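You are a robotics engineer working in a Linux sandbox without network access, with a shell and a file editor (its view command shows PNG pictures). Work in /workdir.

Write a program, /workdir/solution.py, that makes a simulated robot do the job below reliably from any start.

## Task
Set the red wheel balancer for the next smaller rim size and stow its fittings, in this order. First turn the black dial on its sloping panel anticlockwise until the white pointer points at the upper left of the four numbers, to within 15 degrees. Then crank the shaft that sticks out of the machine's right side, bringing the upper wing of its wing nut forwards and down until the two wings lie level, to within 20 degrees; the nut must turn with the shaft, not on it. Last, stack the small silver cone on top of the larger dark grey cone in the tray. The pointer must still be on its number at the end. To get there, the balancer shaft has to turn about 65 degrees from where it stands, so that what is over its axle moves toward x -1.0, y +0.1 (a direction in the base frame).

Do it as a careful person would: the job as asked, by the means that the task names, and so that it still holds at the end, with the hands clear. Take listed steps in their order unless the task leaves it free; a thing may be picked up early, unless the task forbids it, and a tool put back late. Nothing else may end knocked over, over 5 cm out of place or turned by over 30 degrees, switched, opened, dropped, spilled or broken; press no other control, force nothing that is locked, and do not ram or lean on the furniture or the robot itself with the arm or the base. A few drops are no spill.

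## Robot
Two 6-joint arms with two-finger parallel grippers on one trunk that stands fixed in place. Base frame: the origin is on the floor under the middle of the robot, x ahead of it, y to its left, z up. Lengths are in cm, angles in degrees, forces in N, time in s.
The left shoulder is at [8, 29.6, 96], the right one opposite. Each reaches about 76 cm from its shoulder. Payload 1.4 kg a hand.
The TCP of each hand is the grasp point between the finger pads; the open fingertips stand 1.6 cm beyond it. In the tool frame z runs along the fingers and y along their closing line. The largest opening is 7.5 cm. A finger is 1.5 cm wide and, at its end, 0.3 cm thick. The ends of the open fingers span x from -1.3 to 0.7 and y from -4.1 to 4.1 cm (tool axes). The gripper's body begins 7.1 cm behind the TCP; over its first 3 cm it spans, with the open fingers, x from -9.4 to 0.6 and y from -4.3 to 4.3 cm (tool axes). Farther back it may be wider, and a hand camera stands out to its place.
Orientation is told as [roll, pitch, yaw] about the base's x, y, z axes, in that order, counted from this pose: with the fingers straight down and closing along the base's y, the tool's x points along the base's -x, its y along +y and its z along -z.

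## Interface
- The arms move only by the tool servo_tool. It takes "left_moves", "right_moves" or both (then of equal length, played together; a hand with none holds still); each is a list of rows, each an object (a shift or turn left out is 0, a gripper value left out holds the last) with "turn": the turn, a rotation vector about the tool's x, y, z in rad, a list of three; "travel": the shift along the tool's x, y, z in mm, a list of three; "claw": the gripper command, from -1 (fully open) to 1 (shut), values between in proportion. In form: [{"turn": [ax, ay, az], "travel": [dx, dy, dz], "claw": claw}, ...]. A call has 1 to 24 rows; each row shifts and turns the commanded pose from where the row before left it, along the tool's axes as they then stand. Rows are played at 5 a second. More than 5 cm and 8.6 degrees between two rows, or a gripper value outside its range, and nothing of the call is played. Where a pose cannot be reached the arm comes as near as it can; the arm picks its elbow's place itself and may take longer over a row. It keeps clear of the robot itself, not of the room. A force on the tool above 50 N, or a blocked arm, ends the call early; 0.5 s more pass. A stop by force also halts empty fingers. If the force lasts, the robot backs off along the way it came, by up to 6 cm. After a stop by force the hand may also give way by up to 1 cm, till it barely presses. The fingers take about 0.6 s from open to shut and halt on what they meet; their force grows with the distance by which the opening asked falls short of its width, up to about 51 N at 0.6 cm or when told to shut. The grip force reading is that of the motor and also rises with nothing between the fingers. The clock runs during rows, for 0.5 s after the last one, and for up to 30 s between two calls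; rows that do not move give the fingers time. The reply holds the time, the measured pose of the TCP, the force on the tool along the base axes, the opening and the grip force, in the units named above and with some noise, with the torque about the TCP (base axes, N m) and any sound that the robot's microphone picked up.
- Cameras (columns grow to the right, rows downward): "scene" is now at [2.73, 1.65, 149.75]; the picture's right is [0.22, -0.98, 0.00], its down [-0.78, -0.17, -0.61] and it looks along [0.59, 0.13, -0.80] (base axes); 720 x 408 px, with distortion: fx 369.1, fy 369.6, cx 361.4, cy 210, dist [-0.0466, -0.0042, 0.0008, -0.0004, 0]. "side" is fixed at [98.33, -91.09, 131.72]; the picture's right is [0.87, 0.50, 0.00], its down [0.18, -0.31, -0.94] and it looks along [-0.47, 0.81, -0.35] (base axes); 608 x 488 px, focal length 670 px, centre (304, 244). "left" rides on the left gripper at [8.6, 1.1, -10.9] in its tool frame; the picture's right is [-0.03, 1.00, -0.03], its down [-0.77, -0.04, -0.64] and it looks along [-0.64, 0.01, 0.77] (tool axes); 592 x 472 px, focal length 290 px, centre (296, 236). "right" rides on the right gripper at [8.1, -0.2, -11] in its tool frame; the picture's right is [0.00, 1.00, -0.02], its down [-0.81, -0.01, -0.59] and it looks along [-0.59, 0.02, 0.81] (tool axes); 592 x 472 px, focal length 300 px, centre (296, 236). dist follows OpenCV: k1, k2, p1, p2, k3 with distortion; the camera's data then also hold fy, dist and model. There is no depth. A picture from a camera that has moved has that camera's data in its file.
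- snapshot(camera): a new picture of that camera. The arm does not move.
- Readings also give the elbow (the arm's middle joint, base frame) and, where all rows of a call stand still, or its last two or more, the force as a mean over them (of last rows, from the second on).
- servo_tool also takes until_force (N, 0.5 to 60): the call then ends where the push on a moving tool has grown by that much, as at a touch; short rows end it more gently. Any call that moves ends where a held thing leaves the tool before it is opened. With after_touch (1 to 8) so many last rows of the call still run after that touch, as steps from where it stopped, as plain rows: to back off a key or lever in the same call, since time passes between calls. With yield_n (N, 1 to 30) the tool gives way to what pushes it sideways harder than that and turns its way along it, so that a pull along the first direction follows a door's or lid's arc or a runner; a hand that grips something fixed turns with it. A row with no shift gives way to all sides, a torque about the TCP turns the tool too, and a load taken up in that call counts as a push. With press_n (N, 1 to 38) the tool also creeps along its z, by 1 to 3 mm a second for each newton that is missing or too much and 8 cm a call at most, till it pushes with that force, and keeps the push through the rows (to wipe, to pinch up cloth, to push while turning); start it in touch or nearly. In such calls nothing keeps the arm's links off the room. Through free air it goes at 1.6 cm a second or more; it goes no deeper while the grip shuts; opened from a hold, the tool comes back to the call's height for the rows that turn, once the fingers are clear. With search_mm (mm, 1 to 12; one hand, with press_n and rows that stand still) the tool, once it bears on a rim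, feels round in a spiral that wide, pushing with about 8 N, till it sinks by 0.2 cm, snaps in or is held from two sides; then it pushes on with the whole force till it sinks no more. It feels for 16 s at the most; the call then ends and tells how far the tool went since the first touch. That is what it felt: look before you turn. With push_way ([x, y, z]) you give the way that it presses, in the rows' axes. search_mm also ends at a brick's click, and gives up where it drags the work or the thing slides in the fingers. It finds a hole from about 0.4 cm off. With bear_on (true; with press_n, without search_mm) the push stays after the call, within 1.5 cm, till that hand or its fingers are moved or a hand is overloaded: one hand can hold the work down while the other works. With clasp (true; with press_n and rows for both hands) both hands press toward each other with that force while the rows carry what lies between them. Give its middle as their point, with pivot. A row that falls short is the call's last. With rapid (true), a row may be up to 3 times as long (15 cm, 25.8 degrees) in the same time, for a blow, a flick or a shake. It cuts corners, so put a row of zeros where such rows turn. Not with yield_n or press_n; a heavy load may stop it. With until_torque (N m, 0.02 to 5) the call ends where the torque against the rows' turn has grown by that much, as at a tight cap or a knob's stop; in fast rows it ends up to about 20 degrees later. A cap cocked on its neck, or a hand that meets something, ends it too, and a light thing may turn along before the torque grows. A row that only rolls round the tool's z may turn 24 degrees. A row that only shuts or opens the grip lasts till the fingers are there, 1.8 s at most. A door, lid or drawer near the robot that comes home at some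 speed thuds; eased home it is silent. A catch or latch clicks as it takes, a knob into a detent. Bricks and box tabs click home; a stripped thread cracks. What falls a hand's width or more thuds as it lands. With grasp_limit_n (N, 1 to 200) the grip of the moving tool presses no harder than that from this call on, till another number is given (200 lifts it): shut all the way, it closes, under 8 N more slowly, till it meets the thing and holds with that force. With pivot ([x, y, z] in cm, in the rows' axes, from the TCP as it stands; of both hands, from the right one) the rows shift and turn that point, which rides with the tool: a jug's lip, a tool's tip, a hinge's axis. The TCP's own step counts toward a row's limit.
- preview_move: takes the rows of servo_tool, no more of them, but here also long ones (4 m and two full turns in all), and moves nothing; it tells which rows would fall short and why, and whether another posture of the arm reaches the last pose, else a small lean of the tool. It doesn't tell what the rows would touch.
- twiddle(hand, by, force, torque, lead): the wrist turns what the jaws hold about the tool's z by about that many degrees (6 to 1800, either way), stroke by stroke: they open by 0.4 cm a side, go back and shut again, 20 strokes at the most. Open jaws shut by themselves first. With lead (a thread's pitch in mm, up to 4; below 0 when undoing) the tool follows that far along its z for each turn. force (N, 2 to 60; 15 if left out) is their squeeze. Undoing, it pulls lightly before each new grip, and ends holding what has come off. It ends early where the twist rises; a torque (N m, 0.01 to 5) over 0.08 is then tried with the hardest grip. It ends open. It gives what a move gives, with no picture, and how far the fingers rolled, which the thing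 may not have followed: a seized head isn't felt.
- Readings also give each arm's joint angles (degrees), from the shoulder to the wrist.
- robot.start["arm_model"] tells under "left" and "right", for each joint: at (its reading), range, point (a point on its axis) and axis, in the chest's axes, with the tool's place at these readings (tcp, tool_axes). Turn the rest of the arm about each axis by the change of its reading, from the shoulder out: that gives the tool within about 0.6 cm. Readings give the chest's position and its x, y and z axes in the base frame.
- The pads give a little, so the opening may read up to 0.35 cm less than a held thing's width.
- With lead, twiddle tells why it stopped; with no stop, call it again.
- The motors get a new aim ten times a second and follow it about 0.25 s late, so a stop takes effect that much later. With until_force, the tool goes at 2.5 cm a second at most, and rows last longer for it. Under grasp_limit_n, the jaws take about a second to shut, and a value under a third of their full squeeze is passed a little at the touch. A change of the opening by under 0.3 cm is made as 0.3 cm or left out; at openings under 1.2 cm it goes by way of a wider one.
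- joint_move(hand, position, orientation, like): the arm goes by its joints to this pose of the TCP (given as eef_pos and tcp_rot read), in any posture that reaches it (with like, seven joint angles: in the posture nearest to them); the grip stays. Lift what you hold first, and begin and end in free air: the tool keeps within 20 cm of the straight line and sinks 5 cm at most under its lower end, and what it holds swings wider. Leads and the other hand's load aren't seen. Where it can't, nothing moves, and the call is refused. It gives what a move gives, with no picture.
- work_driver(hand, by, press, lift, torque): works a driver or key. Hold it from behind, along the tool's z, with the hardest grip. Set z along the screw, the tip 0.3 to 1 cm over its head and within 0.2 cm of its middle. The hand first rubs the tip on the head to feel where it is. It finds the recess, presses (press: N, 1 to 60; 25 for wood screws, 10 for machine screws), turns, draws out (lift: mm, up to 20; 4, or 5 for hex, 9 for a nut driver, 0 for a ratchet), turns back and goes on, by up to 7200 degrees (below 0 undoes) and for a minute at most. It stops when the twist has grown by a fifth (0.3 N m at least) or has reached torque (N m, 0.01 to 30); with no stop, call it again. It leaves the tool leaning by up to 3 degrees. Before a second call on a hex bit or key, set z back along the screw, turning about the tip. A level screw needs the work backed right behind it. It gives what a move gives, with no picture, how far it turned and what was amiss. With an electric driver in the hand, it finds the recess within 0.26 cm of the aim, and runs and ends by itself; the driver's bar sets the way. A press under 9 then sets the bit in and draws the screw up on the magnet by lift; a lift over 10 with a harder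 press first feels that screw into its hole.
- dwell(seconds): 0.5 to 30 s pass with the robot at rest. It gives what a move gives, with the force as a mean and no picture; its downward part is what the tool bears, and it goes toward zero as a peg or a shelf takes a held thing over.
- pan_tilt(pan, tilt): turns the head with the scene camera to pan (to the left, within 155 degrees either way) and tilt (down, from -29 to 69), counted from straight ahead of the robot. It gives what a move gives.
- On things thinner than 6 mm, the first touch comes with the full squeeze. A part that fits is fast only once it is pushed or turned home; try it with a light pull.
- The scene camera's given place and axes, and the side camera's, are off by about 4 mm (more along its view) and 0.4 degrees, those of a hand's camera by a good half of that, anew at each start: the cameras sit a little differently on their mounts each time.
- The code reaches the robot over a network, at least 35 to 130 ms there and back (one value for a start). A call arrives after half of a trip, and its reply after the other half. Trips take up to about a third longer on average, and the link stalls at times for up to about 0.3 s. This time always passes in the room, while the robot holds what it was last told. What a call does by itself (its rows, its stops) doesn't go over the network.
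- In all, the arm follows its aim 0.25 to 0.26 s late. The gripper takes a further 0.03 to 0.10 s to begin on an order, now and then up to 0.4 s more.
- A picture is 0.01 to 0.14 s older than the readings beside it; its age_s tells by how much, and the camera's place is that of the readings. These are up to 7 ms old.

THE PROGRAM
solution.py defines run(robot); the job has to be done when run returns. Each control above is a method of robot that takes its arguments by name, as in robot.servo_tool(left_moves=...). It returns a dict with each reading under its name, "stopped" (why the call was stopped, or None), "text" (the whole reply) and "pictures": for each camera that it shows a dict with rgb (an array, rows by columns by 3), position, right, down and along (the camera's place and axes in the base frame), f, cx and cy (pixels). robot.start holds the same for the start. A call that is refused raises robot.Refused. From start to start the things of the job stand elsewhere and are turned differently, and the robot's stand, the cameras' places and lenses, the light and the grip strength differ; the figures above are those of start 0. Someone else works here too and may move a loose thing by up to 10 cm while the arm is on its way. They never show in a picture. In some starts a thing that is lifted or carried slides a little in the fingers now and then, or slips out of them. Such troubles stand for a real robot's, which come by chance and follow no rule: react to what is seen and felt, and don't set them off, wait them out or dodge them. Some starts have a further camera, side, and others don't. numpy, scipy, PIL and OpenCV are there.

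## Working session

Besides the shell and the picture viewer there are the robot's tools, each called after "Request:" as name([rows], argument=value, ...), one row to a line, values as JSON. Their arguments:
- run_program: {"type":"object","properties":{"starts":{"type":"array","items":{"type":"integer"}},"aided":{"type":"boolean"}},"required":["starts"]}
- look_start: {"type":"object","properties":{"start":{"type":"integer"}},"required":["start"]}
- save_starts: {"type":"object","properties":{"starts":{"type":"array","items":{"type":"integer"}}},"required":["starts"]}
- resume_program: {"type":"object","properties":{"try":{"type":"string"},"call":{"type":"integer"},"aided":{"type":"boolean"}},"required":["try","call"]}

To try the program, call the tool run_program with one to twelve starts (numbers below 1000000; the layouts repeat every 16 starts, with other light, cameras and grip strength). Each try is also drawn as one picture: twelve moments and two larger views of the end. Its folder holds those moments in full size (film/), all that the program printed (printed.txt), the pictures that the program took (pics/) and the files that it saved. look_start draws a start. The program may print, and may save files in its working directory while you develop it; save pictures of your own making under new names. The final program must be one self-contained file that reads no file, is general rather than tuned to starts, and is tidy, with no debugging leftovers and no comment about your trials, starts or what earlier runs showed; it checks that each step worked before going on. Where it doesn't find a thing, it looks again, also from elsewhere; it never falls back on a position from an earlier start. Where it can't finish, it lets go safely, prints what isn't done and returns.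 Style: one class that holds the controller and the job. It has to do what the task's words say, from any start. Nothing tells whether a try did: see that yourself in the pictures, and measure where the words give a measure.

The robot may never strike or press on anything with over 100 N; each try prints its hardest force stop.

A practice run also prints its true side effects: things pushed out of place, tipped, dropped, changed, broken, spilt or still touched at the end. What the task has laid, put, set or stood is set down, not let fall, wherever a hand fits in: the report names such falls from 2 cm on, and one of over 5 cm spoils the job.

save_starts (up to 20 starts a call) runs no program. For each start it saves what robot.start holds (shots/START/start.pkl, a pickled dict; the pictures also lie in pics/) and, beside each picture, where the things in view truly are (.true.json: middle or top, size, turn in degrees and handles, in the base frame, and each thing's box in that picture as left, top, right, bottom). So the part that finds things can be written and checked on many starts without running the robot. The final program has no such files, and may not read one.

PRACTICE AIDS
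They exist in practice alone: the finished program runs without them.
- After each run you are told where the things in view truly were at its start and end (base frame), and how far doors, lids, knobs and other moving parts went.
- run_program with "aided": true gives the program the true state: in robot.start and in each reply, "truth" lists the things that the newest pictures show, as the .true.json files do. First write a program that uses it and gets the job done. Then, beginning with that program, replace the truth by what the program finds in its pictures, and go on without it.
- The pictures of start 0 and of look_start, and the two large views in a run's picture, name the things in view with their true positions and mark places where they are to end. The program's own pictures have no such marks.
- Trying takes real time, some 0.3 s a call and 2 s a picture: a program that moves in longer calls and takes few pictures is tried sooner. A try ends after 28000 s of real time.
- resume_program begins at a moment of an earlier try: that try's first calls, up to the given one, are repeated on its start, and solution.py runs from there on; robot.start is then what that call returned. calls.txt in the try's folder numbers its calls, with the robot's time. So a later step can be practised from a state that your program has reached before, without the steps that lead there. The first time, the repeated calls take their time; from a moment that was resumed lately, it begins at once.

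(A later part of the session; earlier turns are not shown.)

```bash
cd /workdir && cat mk.sh && wc -l src/* dev/devjob.py dev/x*.py && cat src/a_head.py
```

```text
#!/bin/sh
# usage: mk.sh experiment.py
cat /workdir/src/[a-y]_*.py /workdir/dev/devjob.py /workdir/dev/$1 > /workdir/solution.py
  510 src/a_head.py
  201 src/b_ctl.py
  106 src/c_dial.py
   74 src/d_crank.py
   30 src/e_cone.py
   36 dev/devjob.py
    2 dev/x1.py
    2 dev/x2.py
   20 dev/x3.py
  981 total
"""Wheel balancer: set the rim-size dial, crank the shaft level, stack the cones.

The head camera finds the balancer by fitting a model of convex solids to the
edges in its picture. The hand cameras fit the same model and so tell where the
hands really are. Lengths are in cm, angles in degrees.

Machine frame: origin at the dial's foot, x toward the machine's back, y to its
left, z up; its lengths are those of a machine of scale 1.
"""
import itertools
from types import SimpleNamespace

import cv2
import numpy as np
from scipy.ndimage import uniform_filter1d
from scipy.spatial import ConvexHull
from scipy.spatial.transform import Rotation

# ------------------------------------------------------------------ geometry

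AHEAD, LEFT, UP = np.eye(3)


def norm(v):
    return np.linalg.norm(v, axis=-1)


def unit(v):
    return np.asarray(v, float) / norm(v)[..., None]


def dot(a, b):
    return (a * b).sum(-1)


def spin(vector):
    """Rotation matrix of a rotation vector given in degrees."""
    vector = np.asarray(vector, float)
    turn = Rotation.from_rotvec(vector.reshape(-1, 3), degrees=True)
    return turn.as_matrix().reshape(vector.shape + (3,))


def apply(matrix, vector):
    return np.einsum("...ij,...j->...i", matrix, vector)


def swing(start, toward, angle):
    """The direction `start` turned by `angle` toward the direction `toward`."""
    angle = np.radians(angle)[..., None]
    return np.cos(angle) * start + np.sin(angle) * toward


def tool_axes(z, y):
    """Tool orientation with the fingers along z, closing as nearly along y as can be."""
    x = unit(np.cross(y, z))
    z = np.broadcast_to(unit(z), x.shape)
    return np.stack([x, np.cross(z, x), z], -1)


def box(x, y, z):
    return np.array(list(itertools.product(x, y, z)), float)


def drum(profile, sides=24):
    """Corners of a body of revolution about z, from (z, radius) pairs."""
    ring = swing(AHEAD, LEFT, np.arange(sides) * 360 / sides)
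    return np.concatenate([radius * ring + z * UP for z, radius in profile])


def solid(corners, colour=(np.nan,) * 3):
    """A convex solid. One without a colour hides things but offers no edges."""
    hull = ConvexHull(corners)
    return SimpleNamespace(corners=corners, hull=hull, colour=np.array(colour, float),
                           planes=np.unique(hull.equations.round(5), axis=0))


def gap(solids, points):
    """Lower bound on the distance from each point to the nearest solid."""
    flat = points.reshape(-1, 3).T
    gaps = [(s.planes[:, :3] @ flat + s.planes[:, 3:]).max(0) for s in solids]
    return np.min(gaps, 0).reshape(points.shape[:-1])


def optimise(merit, mean, spread, rng):
    """The parameters with the highest merit, and that merit, by a random search that narrows down."""
    best = np.array([mean], float)
    for share, count, keep in ((1, 2000, 16), (.35, 600, 8), (.25, 400, 4), (.15, 300, 2), (.08, 300, 2), (.04, 200, 1)):
        tries = np.concatenate([best, rng.normal(rng.choice(best, count), share * np.array(spread))])
        merits = merit(tries)
        best = tries[np.argsort(-merits)[:keep]]
    return best[0], merits.max()


# ---------------------------------------------------------------------- arms
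# A posture is (azimuth, shoulder, elbow, wrist pitch, wrist yaw, roll).

HANDS = ("left", "right")
MIRROR = {"left": -1, "right": 1}
MOUNT = {"left": np.array([6., 30, 96]), "right": np.array([6., -30, 96])}
SHOULDER_OUT, UPPER_ARM, FOREARM, WRIST, PALM, TCP_ASIDE = 2, 26.4, 25.23, 7.4, 16.63, 4.4
STRAIGHT = 13.76                 # elbow reading of the stretched arm
LIMITS = np.array([[-148, -88, STRAIGHT, -88, -88, -118], [148, 118, 175, 88, 88, 118]])
PARK = {hand: np.array([-65. * MIRROR[hand], -18, 95, 75, 0, 0]) for hand in HANDS}
OPEN, FINGERTIP = 7.5, 1.6
BEAM = box((-7.5, 15.6), (-43.7, 43.7), (78.5, 85.4))
TRUNK = [solid(BEAM), solid(box((-4, 14), (-8.5, 8.5), (0, 80))), solid(box((-7, 4), (-4, 4), (80, 165)))]
# Outline of one finger as the hand camera sees it (tool axes, y from its pad).
FINGER_OUTLINE = np.array([(-3.44, -.07, -2.63), (-.55, -.07, 1.46), (.56, -.07, 1.43),
                           (.59, .23, 1.59), (.83, .64, -1.61), (.94, 1.7, -4.43)])
# Arm faults: six joint offsets, shift and lean of the mount, sag of three joints.
FAULT_MEAN = np.array([0.] * 11 + [.3, .5, .6])
FAULT_SPREAD = np.array([1.2, 1.5, 1.5, 3.5, 3, 3, 1.5, 1.2, .8, .6, .6, .4, .6, .6])


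def chain(hand, q):
    """TCP, tool axes, joint places and joint axes of postures q."""
    azimuth, shoulder, elbow, pitch, yaw, roll = np.moveaxis(np.asarray(q, float), -1, 0)
    out = swing(AHEAD, LEFT, azimuth)
    across = np.cross(UP, out)
    along = swing(UP, out, shoulder + elbow + pitch)
    under = np.cross(across, along)
    z = swing(along, across, yaw)
    x = swing(under, np.cross(z, under), roll)
    links = [0 * out, SHOULDER_OUT * out, UPPER_ARM * swing(UP, out, shoulder),
             FOREARM * swing(UP, out, shoulder + elbow - STRAIGHT), WRIST * along, 0 * out]
    places = MOUNT[hand] + np.cumsum(np.stack(links, -2), -2)
    axes = np.stack([UP + 0 * out, across, across, across, -under, z], -2)
    return places[..., 5, :] + PALM * z + TCP_ASIDE * x, np.stack([x, np.cross(z, x), z], -1), places, axes


def inverse(hand, tcp, axes):
    """Postures that read as the given poses; the arm is stretched toward what it cannot reach."""
    x, z = axes[..., 0], axes[..., 2]
    hub = tcp - TCP_ASIDE * x - PALM * z - MOUNT[hand]
    azimuth = np.arctan2(hub[..., 1], hub[..., 0])
    out = swing(AHEAD, LEFT, np.degrees(azimuth))
    lean = (np.arctan2(dot(z, out), z[..., 2])) % (2 * np.pi)
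    far = dot(hub, out) - SHOULDER_OUT - WRIST * np.sin(lean)
    high = hub[..., 2] - WRIST * np.cos(lean)
    bend = np.arccos(np.clip((far ** 2 + high ** 2 - UPPER_ARM ** 2 - FOREARM ** 2) / (2 * UPPER_ARM * FOREARM), -1, 1))
    shoulder = np.arctan2(far, high) - np.arctan2(FOREARM * np.sin(bend), UPPER_ARM + FOREARM * np.cos(bend))
    elbow = bend + np.radians(STRAIGHT)
    yaw = np.arcsin(np.clip(dot(z, np.cross(UP, out)), -1, 1))
    under = swing(out, -UP, np.degrees(lean))
    roll = np.arctan2(dot(x, np.cross(z, under)), dot(x, under))
    return np.degrees(np.stack([azimuth, shoulder, elbow, lean - shoulder - elbow, yaw, roll], -1))


def slack(q):
    """How far postures keep from their nearest joint limit."""
    return np.minimum(q - LIMITS[0], LIMITS[1] - q).min(-1)


def fault_effect(hand, q):
    """Matrix that turns the arm's faults into the shift and turn of its TCP."""
    tcp, _, places, axes = chain(hand, q)
    tcp = tcp[..., None, :]
    joints = np.concatenate([np.radians(np.cross(axes, tcp - places)), axes], -1)
    frame = np.eye(3) + 0 * tcp
    shift = np.concatenate([frame, 0 * frame], -1)
    lean = np.concatenate([np.radians(np.cross(frame, tcp - MOUNT[hand])), frame], -1)[..., :2, :]
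    far = dot(np.concatenate([places[..., 1:5, :], tcp], -2), np.cross(axes[..., 1:2, :], UP))
    loads = far @ np.array([[-3.3, 1.2, .9, .8, .4], [0, -2.1, .9, .8, .4], [0, 0, -3.6, 2.4, 1.2]]).T / 50
    return np.concatenate([joints, shift, lean, joints[..., 1:4, :] * loads[..., None]], -2).swapaxes(-1, -2)


def hand_balls(width):
    """Balls (x, y, z, radius in tool axes) that fill the hand; the first two are the fingertips."""
    finger = np.array([(.1, .2, 1.1, .5), (-.4, .2, -.2, .8), (0, .4, -2, .8), (-2.6, .4, -2.7, .8), (-.5, 1.2, -4.5, 1.2),
                       (-4.4, .8, -4.6, 1.3), (-4.4, 2.8, -6.3, 1.3), (-1, 2.8, -6.5, 1.3), (-8, 1, -6.3, 1.4)])
    fingers = ((finger + [0, width / 2, 0, 0])[:, None] * [[1, 1, 1, 1], [1, -1, 1, 1]]).reshape(-1, 4)
    body = [(x, y, -7.9, 1.6) for x in (-1, -4.4, -7.8) for y in (-2.9, 2.9)]
    wrist = [(-4.4, 0, -11, 3), (-4.4, 0, -14, 3), (-4.4, 0, -17, 3.3)]
    camera = [(9, 0, -12.2, 2.3), (5.5, 0, -12.3, 1), (2, 0, -12.3, 1)]
    return np.concatenate([fingers, body, wrist, camera])


def hand_hulls(width):
    """Corners (tool axes) of the solids that the hand hides from its own camera."""
    finger = np.concatenate([box((-.9, .9), (-.25, .6), (1.9,)), box((-9.6, .9), (-.25, 4.3), (-7, -5))]) + width / 2 * LEFT
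    return [box((-9.6, .8), (-5, 5), (-9, -6.5)), finger, finger * [1, -1, 1]]


# ------------------------------------------------------------------- machine

ROOM, BLACK, RED, GREY = (130, 125, 115), (25, 25, 25), (190, 25, 25), (125, 127, 115)
WHITE, GREEN, YELLOW = (225, 222, 220), (35, 150, 75), (220, 175, 25)
PANEL_UP, PANEL_OUT = swing(AHEAD, UP, 42), swing(UP, -AHEAD, 42)
PANEL = np.array([PANEL_UP, LEFT, PANEL_OUT])
DIAL_HEIGHT = 93
KNOB_RADIUS, KNOB_HEIGHT = 1.6, 2.3
UPPER_LEFT = 40                  # the number's place, anticlockwise from the dial's top
AXLE = np.array([-26.67, 0, -21.7])
WING = ((3, -46.4), (7.3, -47.45), (11.9, -49.3))    # (radius, y) along a wing
WING_AT_REST, LEVEL = 25, 90     # angles of the upper wing
WING_AT_HAND = np.array([-1.3, 0, 2])   # where the shut fingers push it, in tool axes
TRAY_FLOOR = -6.72
SMALL = SimpleNamespace(profile=((0, 3.6), (1, 3.6), (3.5, 2.35), (3.5, 1.82)), height=3.5, tones=(120, 240), tint=.13)
LARGE = SimpleNamespace(profile=((0, 4.4), (1.2, 4.4), (4, 2.93), (4, 1.8)), height=4, tones=(50, 120), tint=.19)


def on_shaft(*profile):
    return drum(profile) @ np.array([UP, AHEAD, LEFT]) + AXLE


def wing_point(angle, radius):
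    """A point on the wing that leans `angle` from upright toward the machine's front."""
    radius = np.asarray(radius, float)[..., None]
    return AXLE + radius * swing(UP, -AHEAD, angle) + np.interp(radius, *zip(*WING)) * LEFT


def wings(angle):
    """The four straight pieces of the two wings."""
    return [solid(np.concatenate([wing_point(a, radius) + drum([(0, .85)], 10) @ spin(a * LEFT) for radius, _ in ends]), BLACK)
            for a in (angle, angle + 180) for ends in (WING[:2], WING[1:])]


KNOB = solid(drum([(-.15, 1.7), (KNOB_HEIGHT, KNOB_RADIUS)]) @ PANEL, BLACK)
DUSTER = solid(np.concatenate([box((-30, -12), (-8, 16), (TRAY_FLOOR,)), box((-27, -16), (-6, 11), (1.9,))]))
BALANCER = [
    solid(box((-44.71, 14.22), (-12.35, 35.97), (-94, -13.21)), RED),            # body
    solid(box((-50.36, 16.58), (-14.4, 43.56), (-13.21, -7.38)), BLACK),         # cap
    solid(box((-50.38, -9.23), (-14.52, 45.32), (-7.38, -6.07)), BLACK),         # tray
    solid(np.concatenate([box((-7.78, 16.58), (-14.4, 17.16), (-7.38,)),
                          box((8.26, 16.58), (-14.4, 17.16), (7.06,))]), BLACK),  # console
    solid(box((-7.14, 11), (17.16, 38.59), (-7.38, 8.87)), RED),                 # pedestal
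    solid(box((-9.89, 13), (13.65, 41.02), (8.87, 10.87)), BLACK),               # its top
    solid(box((-7.19, -7.14), (23.58, 34.11), (-2.04, 6.93)), WHITE),            # its label
    solid(box((-1.5, 5), (4, 52), (18, 55))),                                    # monitor
    solid(box((-7.95, 7.49), (-14.58, 8.22), (-.23, -.18)) @ PANEL, GREY),       # panel
    solid(drum([(-.18, 3.73), (-.15, 3.73)], 32) @ PANEL, WHITE),                # dial scale
    solid((drum([(.4, 1.2), (1.31, 1.2)]) + [-2.11, -10.86, 0]) @ PANEL, GREEN),
    solid((drum([(.4, 1.2), (1.31, 1.2)]) + [4.82, -10.86, 0]) @ PANEL, YELLOW),
    solid(on_shaft((-12.35, 3.24), (-21.63, 3.24)), BLACK),
    solid(on_shaft((-21.63, 2.16), (-42.89, 2.16)), BLACK),
    solid(on_shaft((-27.68, 3.07), (-29.66, 5.58), (-33.97, 5.58)), BLACK),
    solid(on_shaft((-33.97, 8.7), (-35.33, 8.7)), BLACK),                        # flange
    solid(on_shaft((-35.33, 6.13), (-39.11, 6.13), (-41.7, 4.09)), BLACK),
    solid(on_shaft((-42.89, 3.46), (-47.48, 3.46)), BLACK),                      # nut
    solid(on_shaft((-47.48, 1.85), (-53.7, 1.85))),                              # bare end
]
SURROUNDINGS = [solid(box((8, 60), (-75, -22), (-30, 90))), solid(box((9, 14), (-24, -13), (-24, -16))),
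                solid(box((-90, 40), (62, 90), (-95, 90))),                      # hood, its hinge, wall
                solid(box((-4, 6.7), (-12.8, -8.9), (0, 2.2)) @ PANEL)]          # a guard over the buttons
WING_SWEEP = solid(on_shaft((-45.5, 8), (-48, 12.5), (-50, 12.5)))
TRAY_LOAD = solid(box((-50, -25), (-14, 45), (TRAY_FLOOR, -2.5)))


# -------------------------------------------------------------------- vision

def make_view(picture):
    """A picture with its camera. Its tones are evened out so that edges in the dark count too."""
    axes = np.array([picture["right"], picture["down"], picture["along"]]).T
    return SimpleNamespace(
        eye=np.array(picture["position"], float), axes=Rotation.from_matrix(axes).as_matrix(),
        focal=np.array([picture["f"], picture.get("fy", picture["f"])]),
        centre=np.array([picture["cx"], picture["cy"]]) - .5, dist=np.array(picture.get("dist", np.zeros(5))),
        image=16 * np.sqrt(np.asarray(picture["rgb"], np.float32) + 6))


def placed(view, eye, axes):
    return SimpleNamespace(**{**vars(view), "eye": eye, "axes": axes})


def project(view, points):
    local = (points - view.eye) @ view.axes
    flat = local[..., :2] / np.maximum(local[..., 2:], 1e-3)
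    if view.dist.any():
        k1, k2, p1, p2, k3 = view.dist
        r2 = np.minimum(dot(flat, flat), 3)[..., None]
        skew = np.array([p2, p1])
        flat = flat * (1 + r2 * (k1 + r2 * (k2 + r2 * k3)) + 2 * (flat @ skew)[..., None]) + r2 * skew
    return flat * view.focal + view.centre


def blur(image, sigma):
    return cv2.GaussianBlur(image, (0, 0), sigma)


def sample(image, pixels):
    grid = pixels.reshape(-1, pixels.shape[-2], 2).astype(np.float32)
    values = cv2.remap(image, grid, None, cv2.INTER_LINEAR, borderMode=cv2.BORDER_REPLICATE)
    return values.reshape(pixels.shape[:-1] + image.shape[2:])


def in_picture(image, pixels, border=3):
    return ((pixels > border) & (pixels < np.array(image.shape[1::-1]) - 1 - border)).all(-1)


def first_hit(solids, eye, rays):
    """Index of the solid that each ray meets first, or -1."""
    nearest, index = np.full(rays.shape[:-1], np.inf), np.full(rays.shape[:-1], -1)
    for k, s in enumerate(solids):
        rate = rays @ s.planes[:, :3].T
        at = -(s.planes[:, :3] @ eye + s.planes[:, 3]) / np.where(rate == 0, 1e-12, rate)
        enter, leave = np.where(rate < 0, at, 0).max(-1), np.where(rate >= 0, at, np.inf).min(-1)
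        hit = (0 < enter) & (enter < np.minimum(leave, nearest))
        nearest[hit], index[hit] = enter[hit], k
    return index


def outline(solids, eye, step):
    """Visible contour points, `step` radians apart: places, tangents, outward normals, colour steps."""
    parts = []
    for k, s in enumerate(solids):
        if np.isnan(s.colour[0]):
            continue
        front = s.hull.equations @ np.append(eye, 1) > 0
        face, corner = np.nonzero(front[:, None] & ~front[s.hull.neighbors])
        a, b = (s.corners[s.hull.simplices[face, (corner + i) % 3]] for i in (1, 2))
        lengths = norm(unit(a - eye) - unit(b - eye))
        starts = np.append(0, np.cumsum(lengths))
        at = np.arange(step / 2, starts[-1], step)
        edge = np.searchsorted(starts, at) - 1
        points = a[edge] + (b - a)[edge] * ((at - starts[edge]) / lengths[edge])[:, None]
        tangents = unit(b - a)[edge]
        outward = unit(np.cross(tangents, points - eye))
        outward *= np.sign(dot(points - s.corners.mean(0), outward))[:, None]
        parts.append((points, tangents, outward, np.full(len(at), k)))
    points, tangents, outward, owner = map(np.concatenate, zip(*parts))
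    colours = np.array([s.colour for s in solids] + [ROOM])
    inner, close, farther = (first_hit(solids, eye, unit(points - eye) + side * outward) for side in (-.0008, .0008, .006))
    change = colours[close] - colours[owner]
    good = (inner == owner) & (norm(change) > 30) & (colours[close] == colours[farther]).all(1)
    return np.stack([points[good], tangents[good], outward[good], unit(change[good])])


def edge_pixels(draw, x, edges):
    """Pixels and outward normals of the edges, as draw(x, points) shows them."""
    points, tangents, outward = edges[:3]
    pixels = draw(x, points)
    normals = unit(draw(x, points + .05 * tangents) - pixels + 1e-12)[..., ::-1] * [1, -1]
    return pixels, normals * np.sign(dot(draw(x, points + .05 * outward) - pixels, normals))[..., None]


def pixel_rates(draw, x, points):
    """Derivatives of the points' pixels by each parameter."""
    return (draw(x + 1e-3 * np.eye(len(x)), points) - draw(x, points)) / 1e-3


def nearest_edges(image, pixels, normals, changes, reach):
    """Offset along each normal to the best colour step within reach, and its weight."""
    steps = np.arange(-reach - 1, reach + 2.)
    profile = dot(sample(image, pixels[:, None] + steps[:, None] * normals[:, None]), changes[:, None])
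    slope = (profile[:, 2:] - profile[:, :-2]) / 2
    peak = (slope[:, 1:-1] >= slope[:, 2:]) & (slope[:, 1:-1] > slope[:, :-2])
    merit = peak * np.sqrt(slope[:, 1:-1].clip(0)) * np.exp(-.7 * (steps[2:-2] / reach) ** 2)
    best = merit.argmax(1)
    before, top, after = (slope[np.arange(len(pixels)), best + i] for i in range(3))
    found = (merit.max(1) > 0) & in_picture(image, pixels)
    offset = steps[best + 2] + .5 * (before - after) / np.minimum(before - 2 * top + after, -1e-6)
    return offset * found, ((top - 3) / 12).clip(0, 1) * found


def refine(image, draw, edges, x, mean, cov, reaches):
    """Pull parameters x onto the picture's edges, given their prior mean and covariance."""
    prior = np.linalg.inv(cov)
    for reach in reaches:
        pixels, normals = edge_pixels(draw, x, edges)
        offset, weight = nearest_edges(image, pixels, normals, edges[3], reach)
        rates = dot(pixel_rates(draw, x, edges[0]), normals)
        step = np.zeros(len(x))
        for share in (1, .7, .5, .5):
            weighted = rates * weight * (1 - ((offset - step @ rates) / (share * reach)) ** 2).clip(0) ** 2 / 4
            step = np.linalg.solve(weighted @ rates.T + prior, weighted @ offset + prior @ (mean - x))
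        x = x + step
    matched = weight @ (np.abs(offset - step @ rates) < 1.3)
    return SimpleNamespace(x=x, information=weighted @ rates.T, matched=matched,
                           share=matched / max(in_picture(image, pixels).sum(), 1))


def search(image, draw, edges, mean, cov, rng, tries=2500):
    """A few distinct parameter sets whose edges roughly fit the picture, coarse to fine."""
    edges = edges[:, ::max(1, edges.shape[1] // 200)]
    rates = pixel_rates(draw, mean, edges[0]).reshape(len(mean), -1)
    metric = rates @ rates.T / edges.shape[1]
    guesses = rng.multivariate_normal(mean, cov, tries)
    for width, keep in ((9, 20), (6, 20), (4, 20), (2.5, 5)):
        soft = blur(image, .6 * width)
        pixels, normals = edge_pixels(draw, guesses, edges)
        change = dot(sample(soft, pixels + width * normals) - sample(soft, pixels - width * normals), edges[3])
        merit = np.where(in_picture(image, pixels), np.tanh(change / 60), .2).mean(1)
        best = []
        for guess in guesses[np.argsort(-merit)[:400]]:
            if len(best) < keep and all((guess - b) @ metric @ (guess - b) > width ** 2 for b in best):
                best.append(guess)
        scatter = np.linalg.inv(metric * len(mean) / (1.2 * width) ** 2 + 3 * np.linalg.inv(cov))
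        guesses = np.concatenate([best, np.repeat(best, 50, 0) + rng.multivariate_normal(0 * mean, scatter, 50 * len(best))])
    return best


def fit_model(image, draw, edges_at, mean, cov, rng):
    """Best fit of a model whose visible edges are edges_at(x); None if too little of it shows."""
    def shown(x, border):
        edges = edges_at(x)
        return edges[:, in_picture(image, draw(x, edges[0]), border)]

    sharp = blur(image, .8)
    edges = shown(mean, -30)
    if edges.shape[1] < 40:
        return None
    rough = max((refine(sharp, draw, edges, x, mean, cov, (8, 5, 3)) for x in search(image, draw, edges, mean, cov, rng)),
                key=lambda fit: fit.matched)
    edges = shown(rough.x, 0)
    return refine(sharp, draw, edges, rough.x, mean, 9 * cov, (6, 4, 3, 3)) if edges.shape[1] >= 40 else None


def fit_balancer(view, x, spread, rng):
    """Fit the balancer's (x, y, z, yaw, scale in percent) to a view of the head camera."""
    def draw(x, points):
        axes = spin(x[..., 3:4] * UP) * x[..., 4, None, None] / 100
        return project(view, x[..., None, :3] + points @ axes.swapaxes(-1, -2))

    def edges_at(x):
        def local(points):
            return (points - x[:3]) @ spin(x[3] * UP) * 100 / x[4]
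        return outline(BALANCER + [KNOB, DUSTER, solid(local(BEAM))], local(view.eye), 4 / view.focal[0])

    # The machine may be shifted, swung about the robot, or larger along with its whole workplace.
    modes = np.array([[1, 0, 0, 0, 0], [0, 1, 0, 0, 0], [0, 0, 1, 0, 0],
                      [*np.radians(np.cross(UP, x[:3])), 1, 0], [*x[:3] / x[4], 0, 1]]) * np.array(spread)[:, None]
    return fit_model(view.image, draw, edges_at, x, modes.T @ modes, rng)


def pointer_angle(view):
    """Angle of the dial's pointer, anticlockwise from the top; None if it doesn't show."""
    angles = np.arange(-180., 180)
    along, across = swing(PANEL_UP, LEFT, angles)[:, None, None], swing(LEFT, -PANEL_UP, angles)[:, None, None]
    radii, asides = np.arange(0, 2.05, .1)[:, None, None], np.arange(-.8, .81, .04)[:, None]
    patch = sample(blur(view.image, .8).mean(-1), project(view, (KNOB_HEIGHT + .15) * PANEL_OUT + radii * along + asides * across))
    bands = uniform_filter1d(patch, 5, axis=2)
    ridge = bands[..., 7:-7] - np.maximum(bands[..., :-14], bands[..., 14:])
    bars = uniform_filter1d(ridge, 13, axis=1)[:, 6:-6].max((1, 2))
    bars = uniform_filter1d(bars, 9, mode="wrap")
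    return angles[bars.argmax()] if bars.max() > 12 else None


def wing_angle(view, guess, rng):
    """Angle of the wing that stands near `guess`; None if the wings don't show."""
    def draw(x, points):
        return project(view, AXLE + points @ spin(x[..., :1] * LEFT)) + x[..., None, 1:]

    def edges_at(x):
        edges = outline(BALANCER + wings(x[0]) + view.robot, view.eye, 2 / view.focal[0])
        edges[0] -= AXLE
        return edges[:, (edges[0, :, 1] < -44) & (norm(edges[0, :, ::2]) > 4)] @ spin(-x[0] * LEFT)

    fit = fit_model(view.image, draw, edges_at, np.array([guess, 0., 0]), np.diag([25., 3, 3]) ** 2, rng)
    print('wing', fit and (fit.x, round(fit.matched), round(fit.share, 2)), file=open('log.txt', 'a'))  # DEV
    return fit.x[0] if fit and fit.matched > 20 and fit.share > .3 else None


def cone_edges(cone, eye, x):
    """Ends of short pieces of the outline, top rim and bore of cones x = (foot, size)."""
    feet, sizes = x[:, None, :3], x[:, None, 3:]
    heights, radii = np.transpose(cone.profile)
    sight = (eye - feet) / sizes
    toward, far = unit(sight * [1, 1, 0]), norm(sight[..., :2])
    slope = (radii[1] - radii[2]) / (heights[2] - heights[1])
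    # How far round, from the side that faces the eye, the foot and the flank can be seen.
    foot, flank = (np.degrees(np.arccos(np.clip((radii[1] - s * (sight[..., 2] - heights[1])) / far, -1, 1))) for s in (0, slope))
    stretches = ((0, foot, 0, 0, 8), (foot, foot, 0, 1, 2), (foot, flank, 1, 1, 3), (flank, flank, 1, 2, 4),
                 (0, 180, 2, 2, 10), (0, 180, 3, 3, 9))
    pieces = []
    for first, last, low, high, count in stretches:
        at = ((np.arange(count)[:, None] + [.45, .55]) / count).ravel()
        height, radius = (np.interp(low + at * (high - low), range(4), values)[:, None] for values in (heights, radii))
        pieces += [radius * swing(toward, side * np.cross(UP, toward), first + at * (last - first)) + height * UP for side in (-1, 1)]
    return feet + sizes * np.concatenate(pieces, 1)


def cone_merit(view, cone, width):
    """A function that tells how well cones (foot, size) fit the picture's edges, `width` pixels wide; 1 at best."""
    soft = blur(view.image, .7 * width)
    hidden = np.ones(soft.shape[:2], np.float32)
    hidden[4:-4, 4:-4] = 0
    for part in view.robot[1:]:
        cv2.fillConvexPoly(hidden, cv2.convexHull(project(view, part.corners).clip(-3000, 3000).astype(np.int32)), 1)

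    def merit(x):
        ends = project(view, cone_edges(cone, view.eye, x))
        pixels, along = (ends[:, 1::2] + ends[:, ::2]) / 2, width * unit(ends[:, 1::2] - ends[:, ::2] + 1e-9)
        across, lengthwise = (np.abs((sample(soft, pixels + step) - sample(soft, pixels - step)).mean(-1))
                              for step in (along[..., ::-1] * [1, -1], along))
        edge = (across - 2 * lengthwise).clip(0) / (across + 3) + .04 * np.log1p(across / 3)
        # Its flank has to be grey, and as light or dark as it should be.
        toward = unit((view.eye - x[:, None, :3]) * [1, 1, 0])
        flank = project(view, x[:, None, :3] + cone.height * (.87 * swing(toward, np.cross(UP, toward), np.arange(-60, 61, 30)) + .64 * UP))
        colour = sample(soft, flank).mean(1)
        tone, tint = colour.mean(1), np.ptp(colour, axis=1) / colour.max(1)
        unlike = .005 * np.abs(tone - tone.clip(*cone.tones)) + 1.5 * (tint - cone.tint).clip(0)
        return np.where(sample(hidden, pixels) > 0, .25, edge).mean(1) - unlike * (sample(hidden, flank) == 0).mean(1)
    return merit


def find_cone(view, cone, near, reach, rng, size=1., rise=0.):
    """The cone within `reach` of a place: its foot, size and merit. With rise, its height is sought, not its size."""
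    pixel = norm(near - view.eye) / view.focal[0]
    steps = np.arange(-reach, reach + .01, max(.22, 1.2 * pixel))
    levels = np.arange(-rise, rise + .01, .3)
    grid = np.array(np.meshgrid(steps, steps, levels, size)).reshape(4, -1).T + [*near, 0]
    grid = grid[(gap([TRAY_LOAD], grid[:, :3] * [1, 1, 0] + (TRAY_FLOOR + 1) * UP) < 12)]
    merit = cone_merit(view, cone, max(1.3, .18 / pixel))
    x = grid[np.concatenate([merit(part) for part in np.array_split(grid, 1 + len(grid) // 2000)]).argmax()]
    merit = cone_merit(view, cone, max(1.1, .08 / pixel))
    for spread in (.2, .1, .05):
        tries = x + rng.normal(0, spread, (300, 4)) * [1, 1, rise > 0, .15 * (rise == 0)]
        merits = merit(tries)
        x = tries[merits.argmax()]
    return SimpleNamespace(foot=x[:3], size=x[3], merit=merits.max())
```

```bash
cd /workdir && cat src/b_ctl.py
```

```text
# ----------------------------------------------------------------------- job

class BalancerJob:
    """Drives the robot through the job. A step that cannot be done raises RuntimeError."""

    def __init__(self, robot):
        self.robot = robot
        self.readings = robot.start
        self.rng = np.random.default_rng(0)
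        self.origin = self.heading = self.scale = None
        self.sightings = {hand: [] for hand in HANDS}
        self.faults = {hand: FAULT_MEAN for hand in HANDS}
        self.camera_shift = {hand: self.find_camera_shift(hand) for hand in HANDS}
        for hand in HANDS:
            # Pointing straight down, a hand is read within some millimetres.
            self.sightings[hand].append((self.posture(hand), np.zeros(6), np.diag([.6] * 3 + [20] * 3) ** 2))

    # Frames and readings.

    def to_base(self, points):
        return self.origin + self.scale * np.asarray(points) @ self.heading.T

    def to_machine(self, points):
        return (points - self.origin) @ self.heading / self.scale

    def read_pose(self, hand):
        turn = Rotation.from_euler("xyz", self.readings[hand + "_tcp_rot"], degrees=True)
        return np.array(self.readings[hand + "_eef_pos"]), turn.as_matrix() * [-1, 1, -1]

    def posture(self, hand):
        return inverse(hand, *self.read_pose(hand))

    def width(self, hand):
        return self.readings[hand + "_gripper_width"]

    def true_pose(self, hand, q=None):
        """Where the TCP really is in postures q, or now."""
        q = self.posture(hand) if q is None else q
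        tcp, axes, _, _ = chain(hand, q)
        error = fault_effect(hand, q) @ self.faults[hand]
        return tcp + error[..., :3], spin(error[..., 3:]) @ axes

    def solve(self, hand, tcp, axes):
        """Postures that really bring the TCP to the given poses."""
        q = inverse(hand, tcp, axes)
        for _ in range(3):
            error = fault_effect(hand, q) @ self.faults[hand]
            q = inverse(hand, tcp - error[..., :3], spin(-error[..., 3:]) @ axes)
        return q

    # Looking.

    def find_camera_shift(self, hand):
        """How far the hand's camera sits from its told place, by the outline of the fingers."""
        tcp, axes = self.read_pose(hand)
        view = make_view(self.robot.snapshot(camera=hand)["pictures"][hand])
        view = placed(view, (view.eye - tcp) @ axes, axes.T @ view.axes)
        at = np.concatenate([np.linspace(.05, .95, 10), [1.3, 1.7, 2.3, 2.7], np.linspace(3.05, 4.95, 16)])
        sides = np.diff(FINGER_OUTLINE, axis=0)[at.astype(int)]
        points = FINGER_OUTLINE[at.astype(int)] + (at % 1)[:, None] * sides + self.width(hand) / 2 * LEFT
        points, sides = (np.concatenate([a, a * [1, -1, 1]]) for a in (points, unit(sides)))
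        shift = np.zeros(3)
        for width, spread in ((2.5, 1), (1.5, .3), (1, .1), (1, .04)):
            soft = blur(view.image, .8 * width)
            shifts = shift + self.rng.normal(0, spread, (1200, 3)) * [.2, .2, .5] @ view.axes.T
            pixels = project(view, points - shifts[:, None])
            normals = unit(project(view, points + .05 * sides - shifts[:, None]) - pixels)[..., ::-1] * [width, -width]
            change = norm(sample(soft, pixels + normals) - sample(soft, pixels - normals))
            shift = shifts[np.sqrt(change + 4).mean(1).argmax()]
        return shift

    def estimate_faults(self, hand, q):
        """Fit the arm's faults to its sightings, above all those near posture q. Returns their covariance."""
        information = np.diag(FAULT_SPREAD ** -2)
        pull = information @ FAULT_MEAN
        for seen_at, error, cov in self.sightings[hand]:
            doubt = .06 + .25 * min(1, np.abs(seen_at - q).max() / 50)
            effect = fault_effect(hand, seen_at)
            weighted = effect.T @ np.linalg.inv(cov + np.diag([doubt] * 3 + [2 * doubt] * 3) ** 2)
            information, pull = information + weighted @ effect, pull + weighted @ error
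        self.faults[hand] = np.linalg.solve(information, pull)
        return np.linalg.inv(information)

    def glance(self, hand):
        """A view of the hand's camera in the machine frame; view.robot holds the solids in its way."""
        view = make_view(self.robot.snapshot(camera=hand)["pictures"][hand])
        tcp, axes = self.read_pose(hand)
        view.in_hand = placed(view, (view.eye - tcp) @ axes + self.camera_shift[hand], axes.T @ view.axes)
        return self.carried(hand, view, *self.true_pose(hand))

    def carried(self, hand, view, tcp, axes):
        """The view in the machine frame, if the hand has the given pose."""
        view = placed(view, self.to_machine(tcp + axes @ view.in_hand.eye), self.heading.T @ axes @ view.in_hand.axes)
        hulls = [BEAM] + [tcp + hull @ axes.T for hull in hand_hulls(self.width(hand))]
        view.robot = [solid(self.to_machine(hull)) for hull in hulls]
        return view

    def look(self, hand):
        """Like glance, but first learn from the balancer's edges where the hand really is."""
        view = self.glance(hand)
        q = self.posture(hand)
        tcp, axes = self.read_pose(hand)

        def draw(x, points):
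            return project(view.in_hand, (self.to_base(points) - tcp - x[..., None, :3]) @ spin(x[..., 3:]) @ axes)

        def view_at(x):
            return self.carried(hand, view, tcp + x[:3], spin(x[3:]) @ axes)

        def edges_at(x):
            moved = view_at(x)
            return outline(BALANCER + [KNOB, DUSTER] + moved.robot, moved.eye, 4 / view.focal[0])

        effect = fault_effect(hand, q)
        cov = effect @ self.estimate_faults(hand, q) @ effect.T + np.diag([.25] * 3 + [.5] * 3) ** 2
        fit = fit_model(view.image, draw, edges_at, effect @ self.faults[hand], cov, self.rng)
        view.located = bool(fit and fit.matched > 60 and fit.share > .45)
        self.fit = fit  # DEV
        if view.located:
            self.sightings[hand].append((q, fit.x, np.linalg.inv(fit.information + .01 * np.eye(6))))
            self.estimate_faults(hand, q)
        return view_at(effect @ self.faults[hand])

    # Moving.

    def servo(self, hand, rows, **options):
        """Play rows; False if they were stopped."""
        for first in range(0, len(rows), 24):
            self.readings = self.robot.servo_tool(**{hand + "_moves": rows[first:first + 24]}, **options)
            if self.readings["stopped"]:
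                return False
        return True

    def play(self, hand, path, step=4., **options):
        """Shift the hand's command as the path of postures does, by `step` cm a row at most."""
        rows = []
        for a, b in zip(path, path[1:]):
            for count in itertools.count(1):
                tcp, axes, _, _ = chain(hand, np.linspace(a, b, count + 1))
                back = axes[:-1].swapaxes(1, 2)
                travel, turn = apply(back, np.diff(tcp, axis=0)), Rotation.from_matrix(back @ axes[1:]).as_rotvec()
                if norm(travel).max() < step and norm(turn).max() < np.radians(8.4) and np.abs(b - a).max() < 12 * count:
                    break
            rows += [{"travel": (10 * t).tolist(), "turn": w.tolist()} for t, w in zip(travel, turn)]
        return self.servo(hand, rows + [{}], **options)

    def go(self, hand, *postures, **options):
        """Move from where the hand is read through the postures."""
        return self.play(hand, [self.posture(hand), *np.clip(postures, *LIMITS)], **options)

    def creep(self, hand, postures, **options):
        """Go to one posture after another, so that each move makes up for what the last fell short."""
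        return all(self.go(hand, q, **options) for q in postures)

    def shift(self, hand, by, **options):
        tcp, axes = self.true_pose(hand)
        return self.go(hand, *(self.solve(hand, tcp + share * by, axes) for share in (.5, 1)), **options)

    def grip(self, hand, width, force=200):
        self.servo(hand, [{"claw": float(1 - 2 * width / OPEN)}, {}, {}], grasp_limit_n=force)
        return self.width(hand)

    def clearance(self, hand, q, width=OPEN, others=(KNOB, DUSTER, WING_SWEEP, TRAY_LOAD), skip=0):
        """Free room round the arm in postures q, leaving out the first `skip` balls of the hand."""
        tcp, axes = self.true_pose(hand, q)
        _, _, places, joint_axes = chain(hand, q)
        _, shoulder, elbow, wrist, hub, _ = np.moveaxis(places, -2, 0)
        over = joint_axes[..., 4, :]
        arm = ([shoulder + t * (elbow - shoulder) for t in (.5, .75, 1)] + [elbow + t * (wrist - elbow) for t in (.2, .4, .6, .8, 1)]
               + [hub + 6.3 * over, (wrist + hub) / 2 + 3 * over])
        balls = hand_balls(width)[skip:]
        centres = np.concatenate([tcp[..., None, :] + balls[:, :3] @ axes.swapaxes(-1, -2), np.stack(arm, -2)], -2)
        radii = np.append(balls[:, 3], [4, 4, 5.5, 5, 4.5, 4, 3.5, 3.5, 4.3, 4])
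        machine = self.scale * gap(BALANCER + SURROUNDINGS + list(others), self.to_machine(centres))
        return (np.minimum(machine, gap(TRUNK, centres)) - radii).min(-1)

    def travel(self, hand, goal):
        """Take the hand to a posture through free air, by way of another one if need be."""
        start, goal = self.posture(hand), np.clip(goal, *LIMITS)
        width = self.width(hand)
        need = min(4, self.clearance(hand, np.array([start, goal]), width).min() - .3)
        for spread in np.linspace(0, 60, 300):
            via = np.clip((start + goal) / 2 + self.rng.normal(0, spread, 6), LIMITS[0] + 3, LIMITS[1] - 3)
            way = np.concatenate([np.linspace(start, via, 20), np.linspace(via, goal, 20)])
            away = np.minimum(np.abs(way - start).max(1), np.abs(way - goal).max(1))
            if (self.clearance(hand, way, width) >= np.minimum(4, need + .08 * (away - 15).clip(0))).all():
                if not self.go(hand, via, goal):
                    raise RuntimeError(f"the {hand} arm was stopped on its way")
                return
        raise RuntimeError(f"there is no free way for the {hand} arm")

    def clear_the_view(self):
        """Lift both hands off the work and swing them to the sides."""
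        for hand in HANDS:
            tcp, axes = self.read_pose(hand)
            outward = unit((tcp - MOUNT[hand]) * [1, 1, 0])
            raised = inverse(hand, np.append(tcp[:2], max(tcp[2], 104)), spin(25 * np.cross(outward, UP)) @ axes)
            if not self.go(hand, raised, PARK[hand]):
                raise RuntimeError(f"the {hand} arm was stopped on its way")
```

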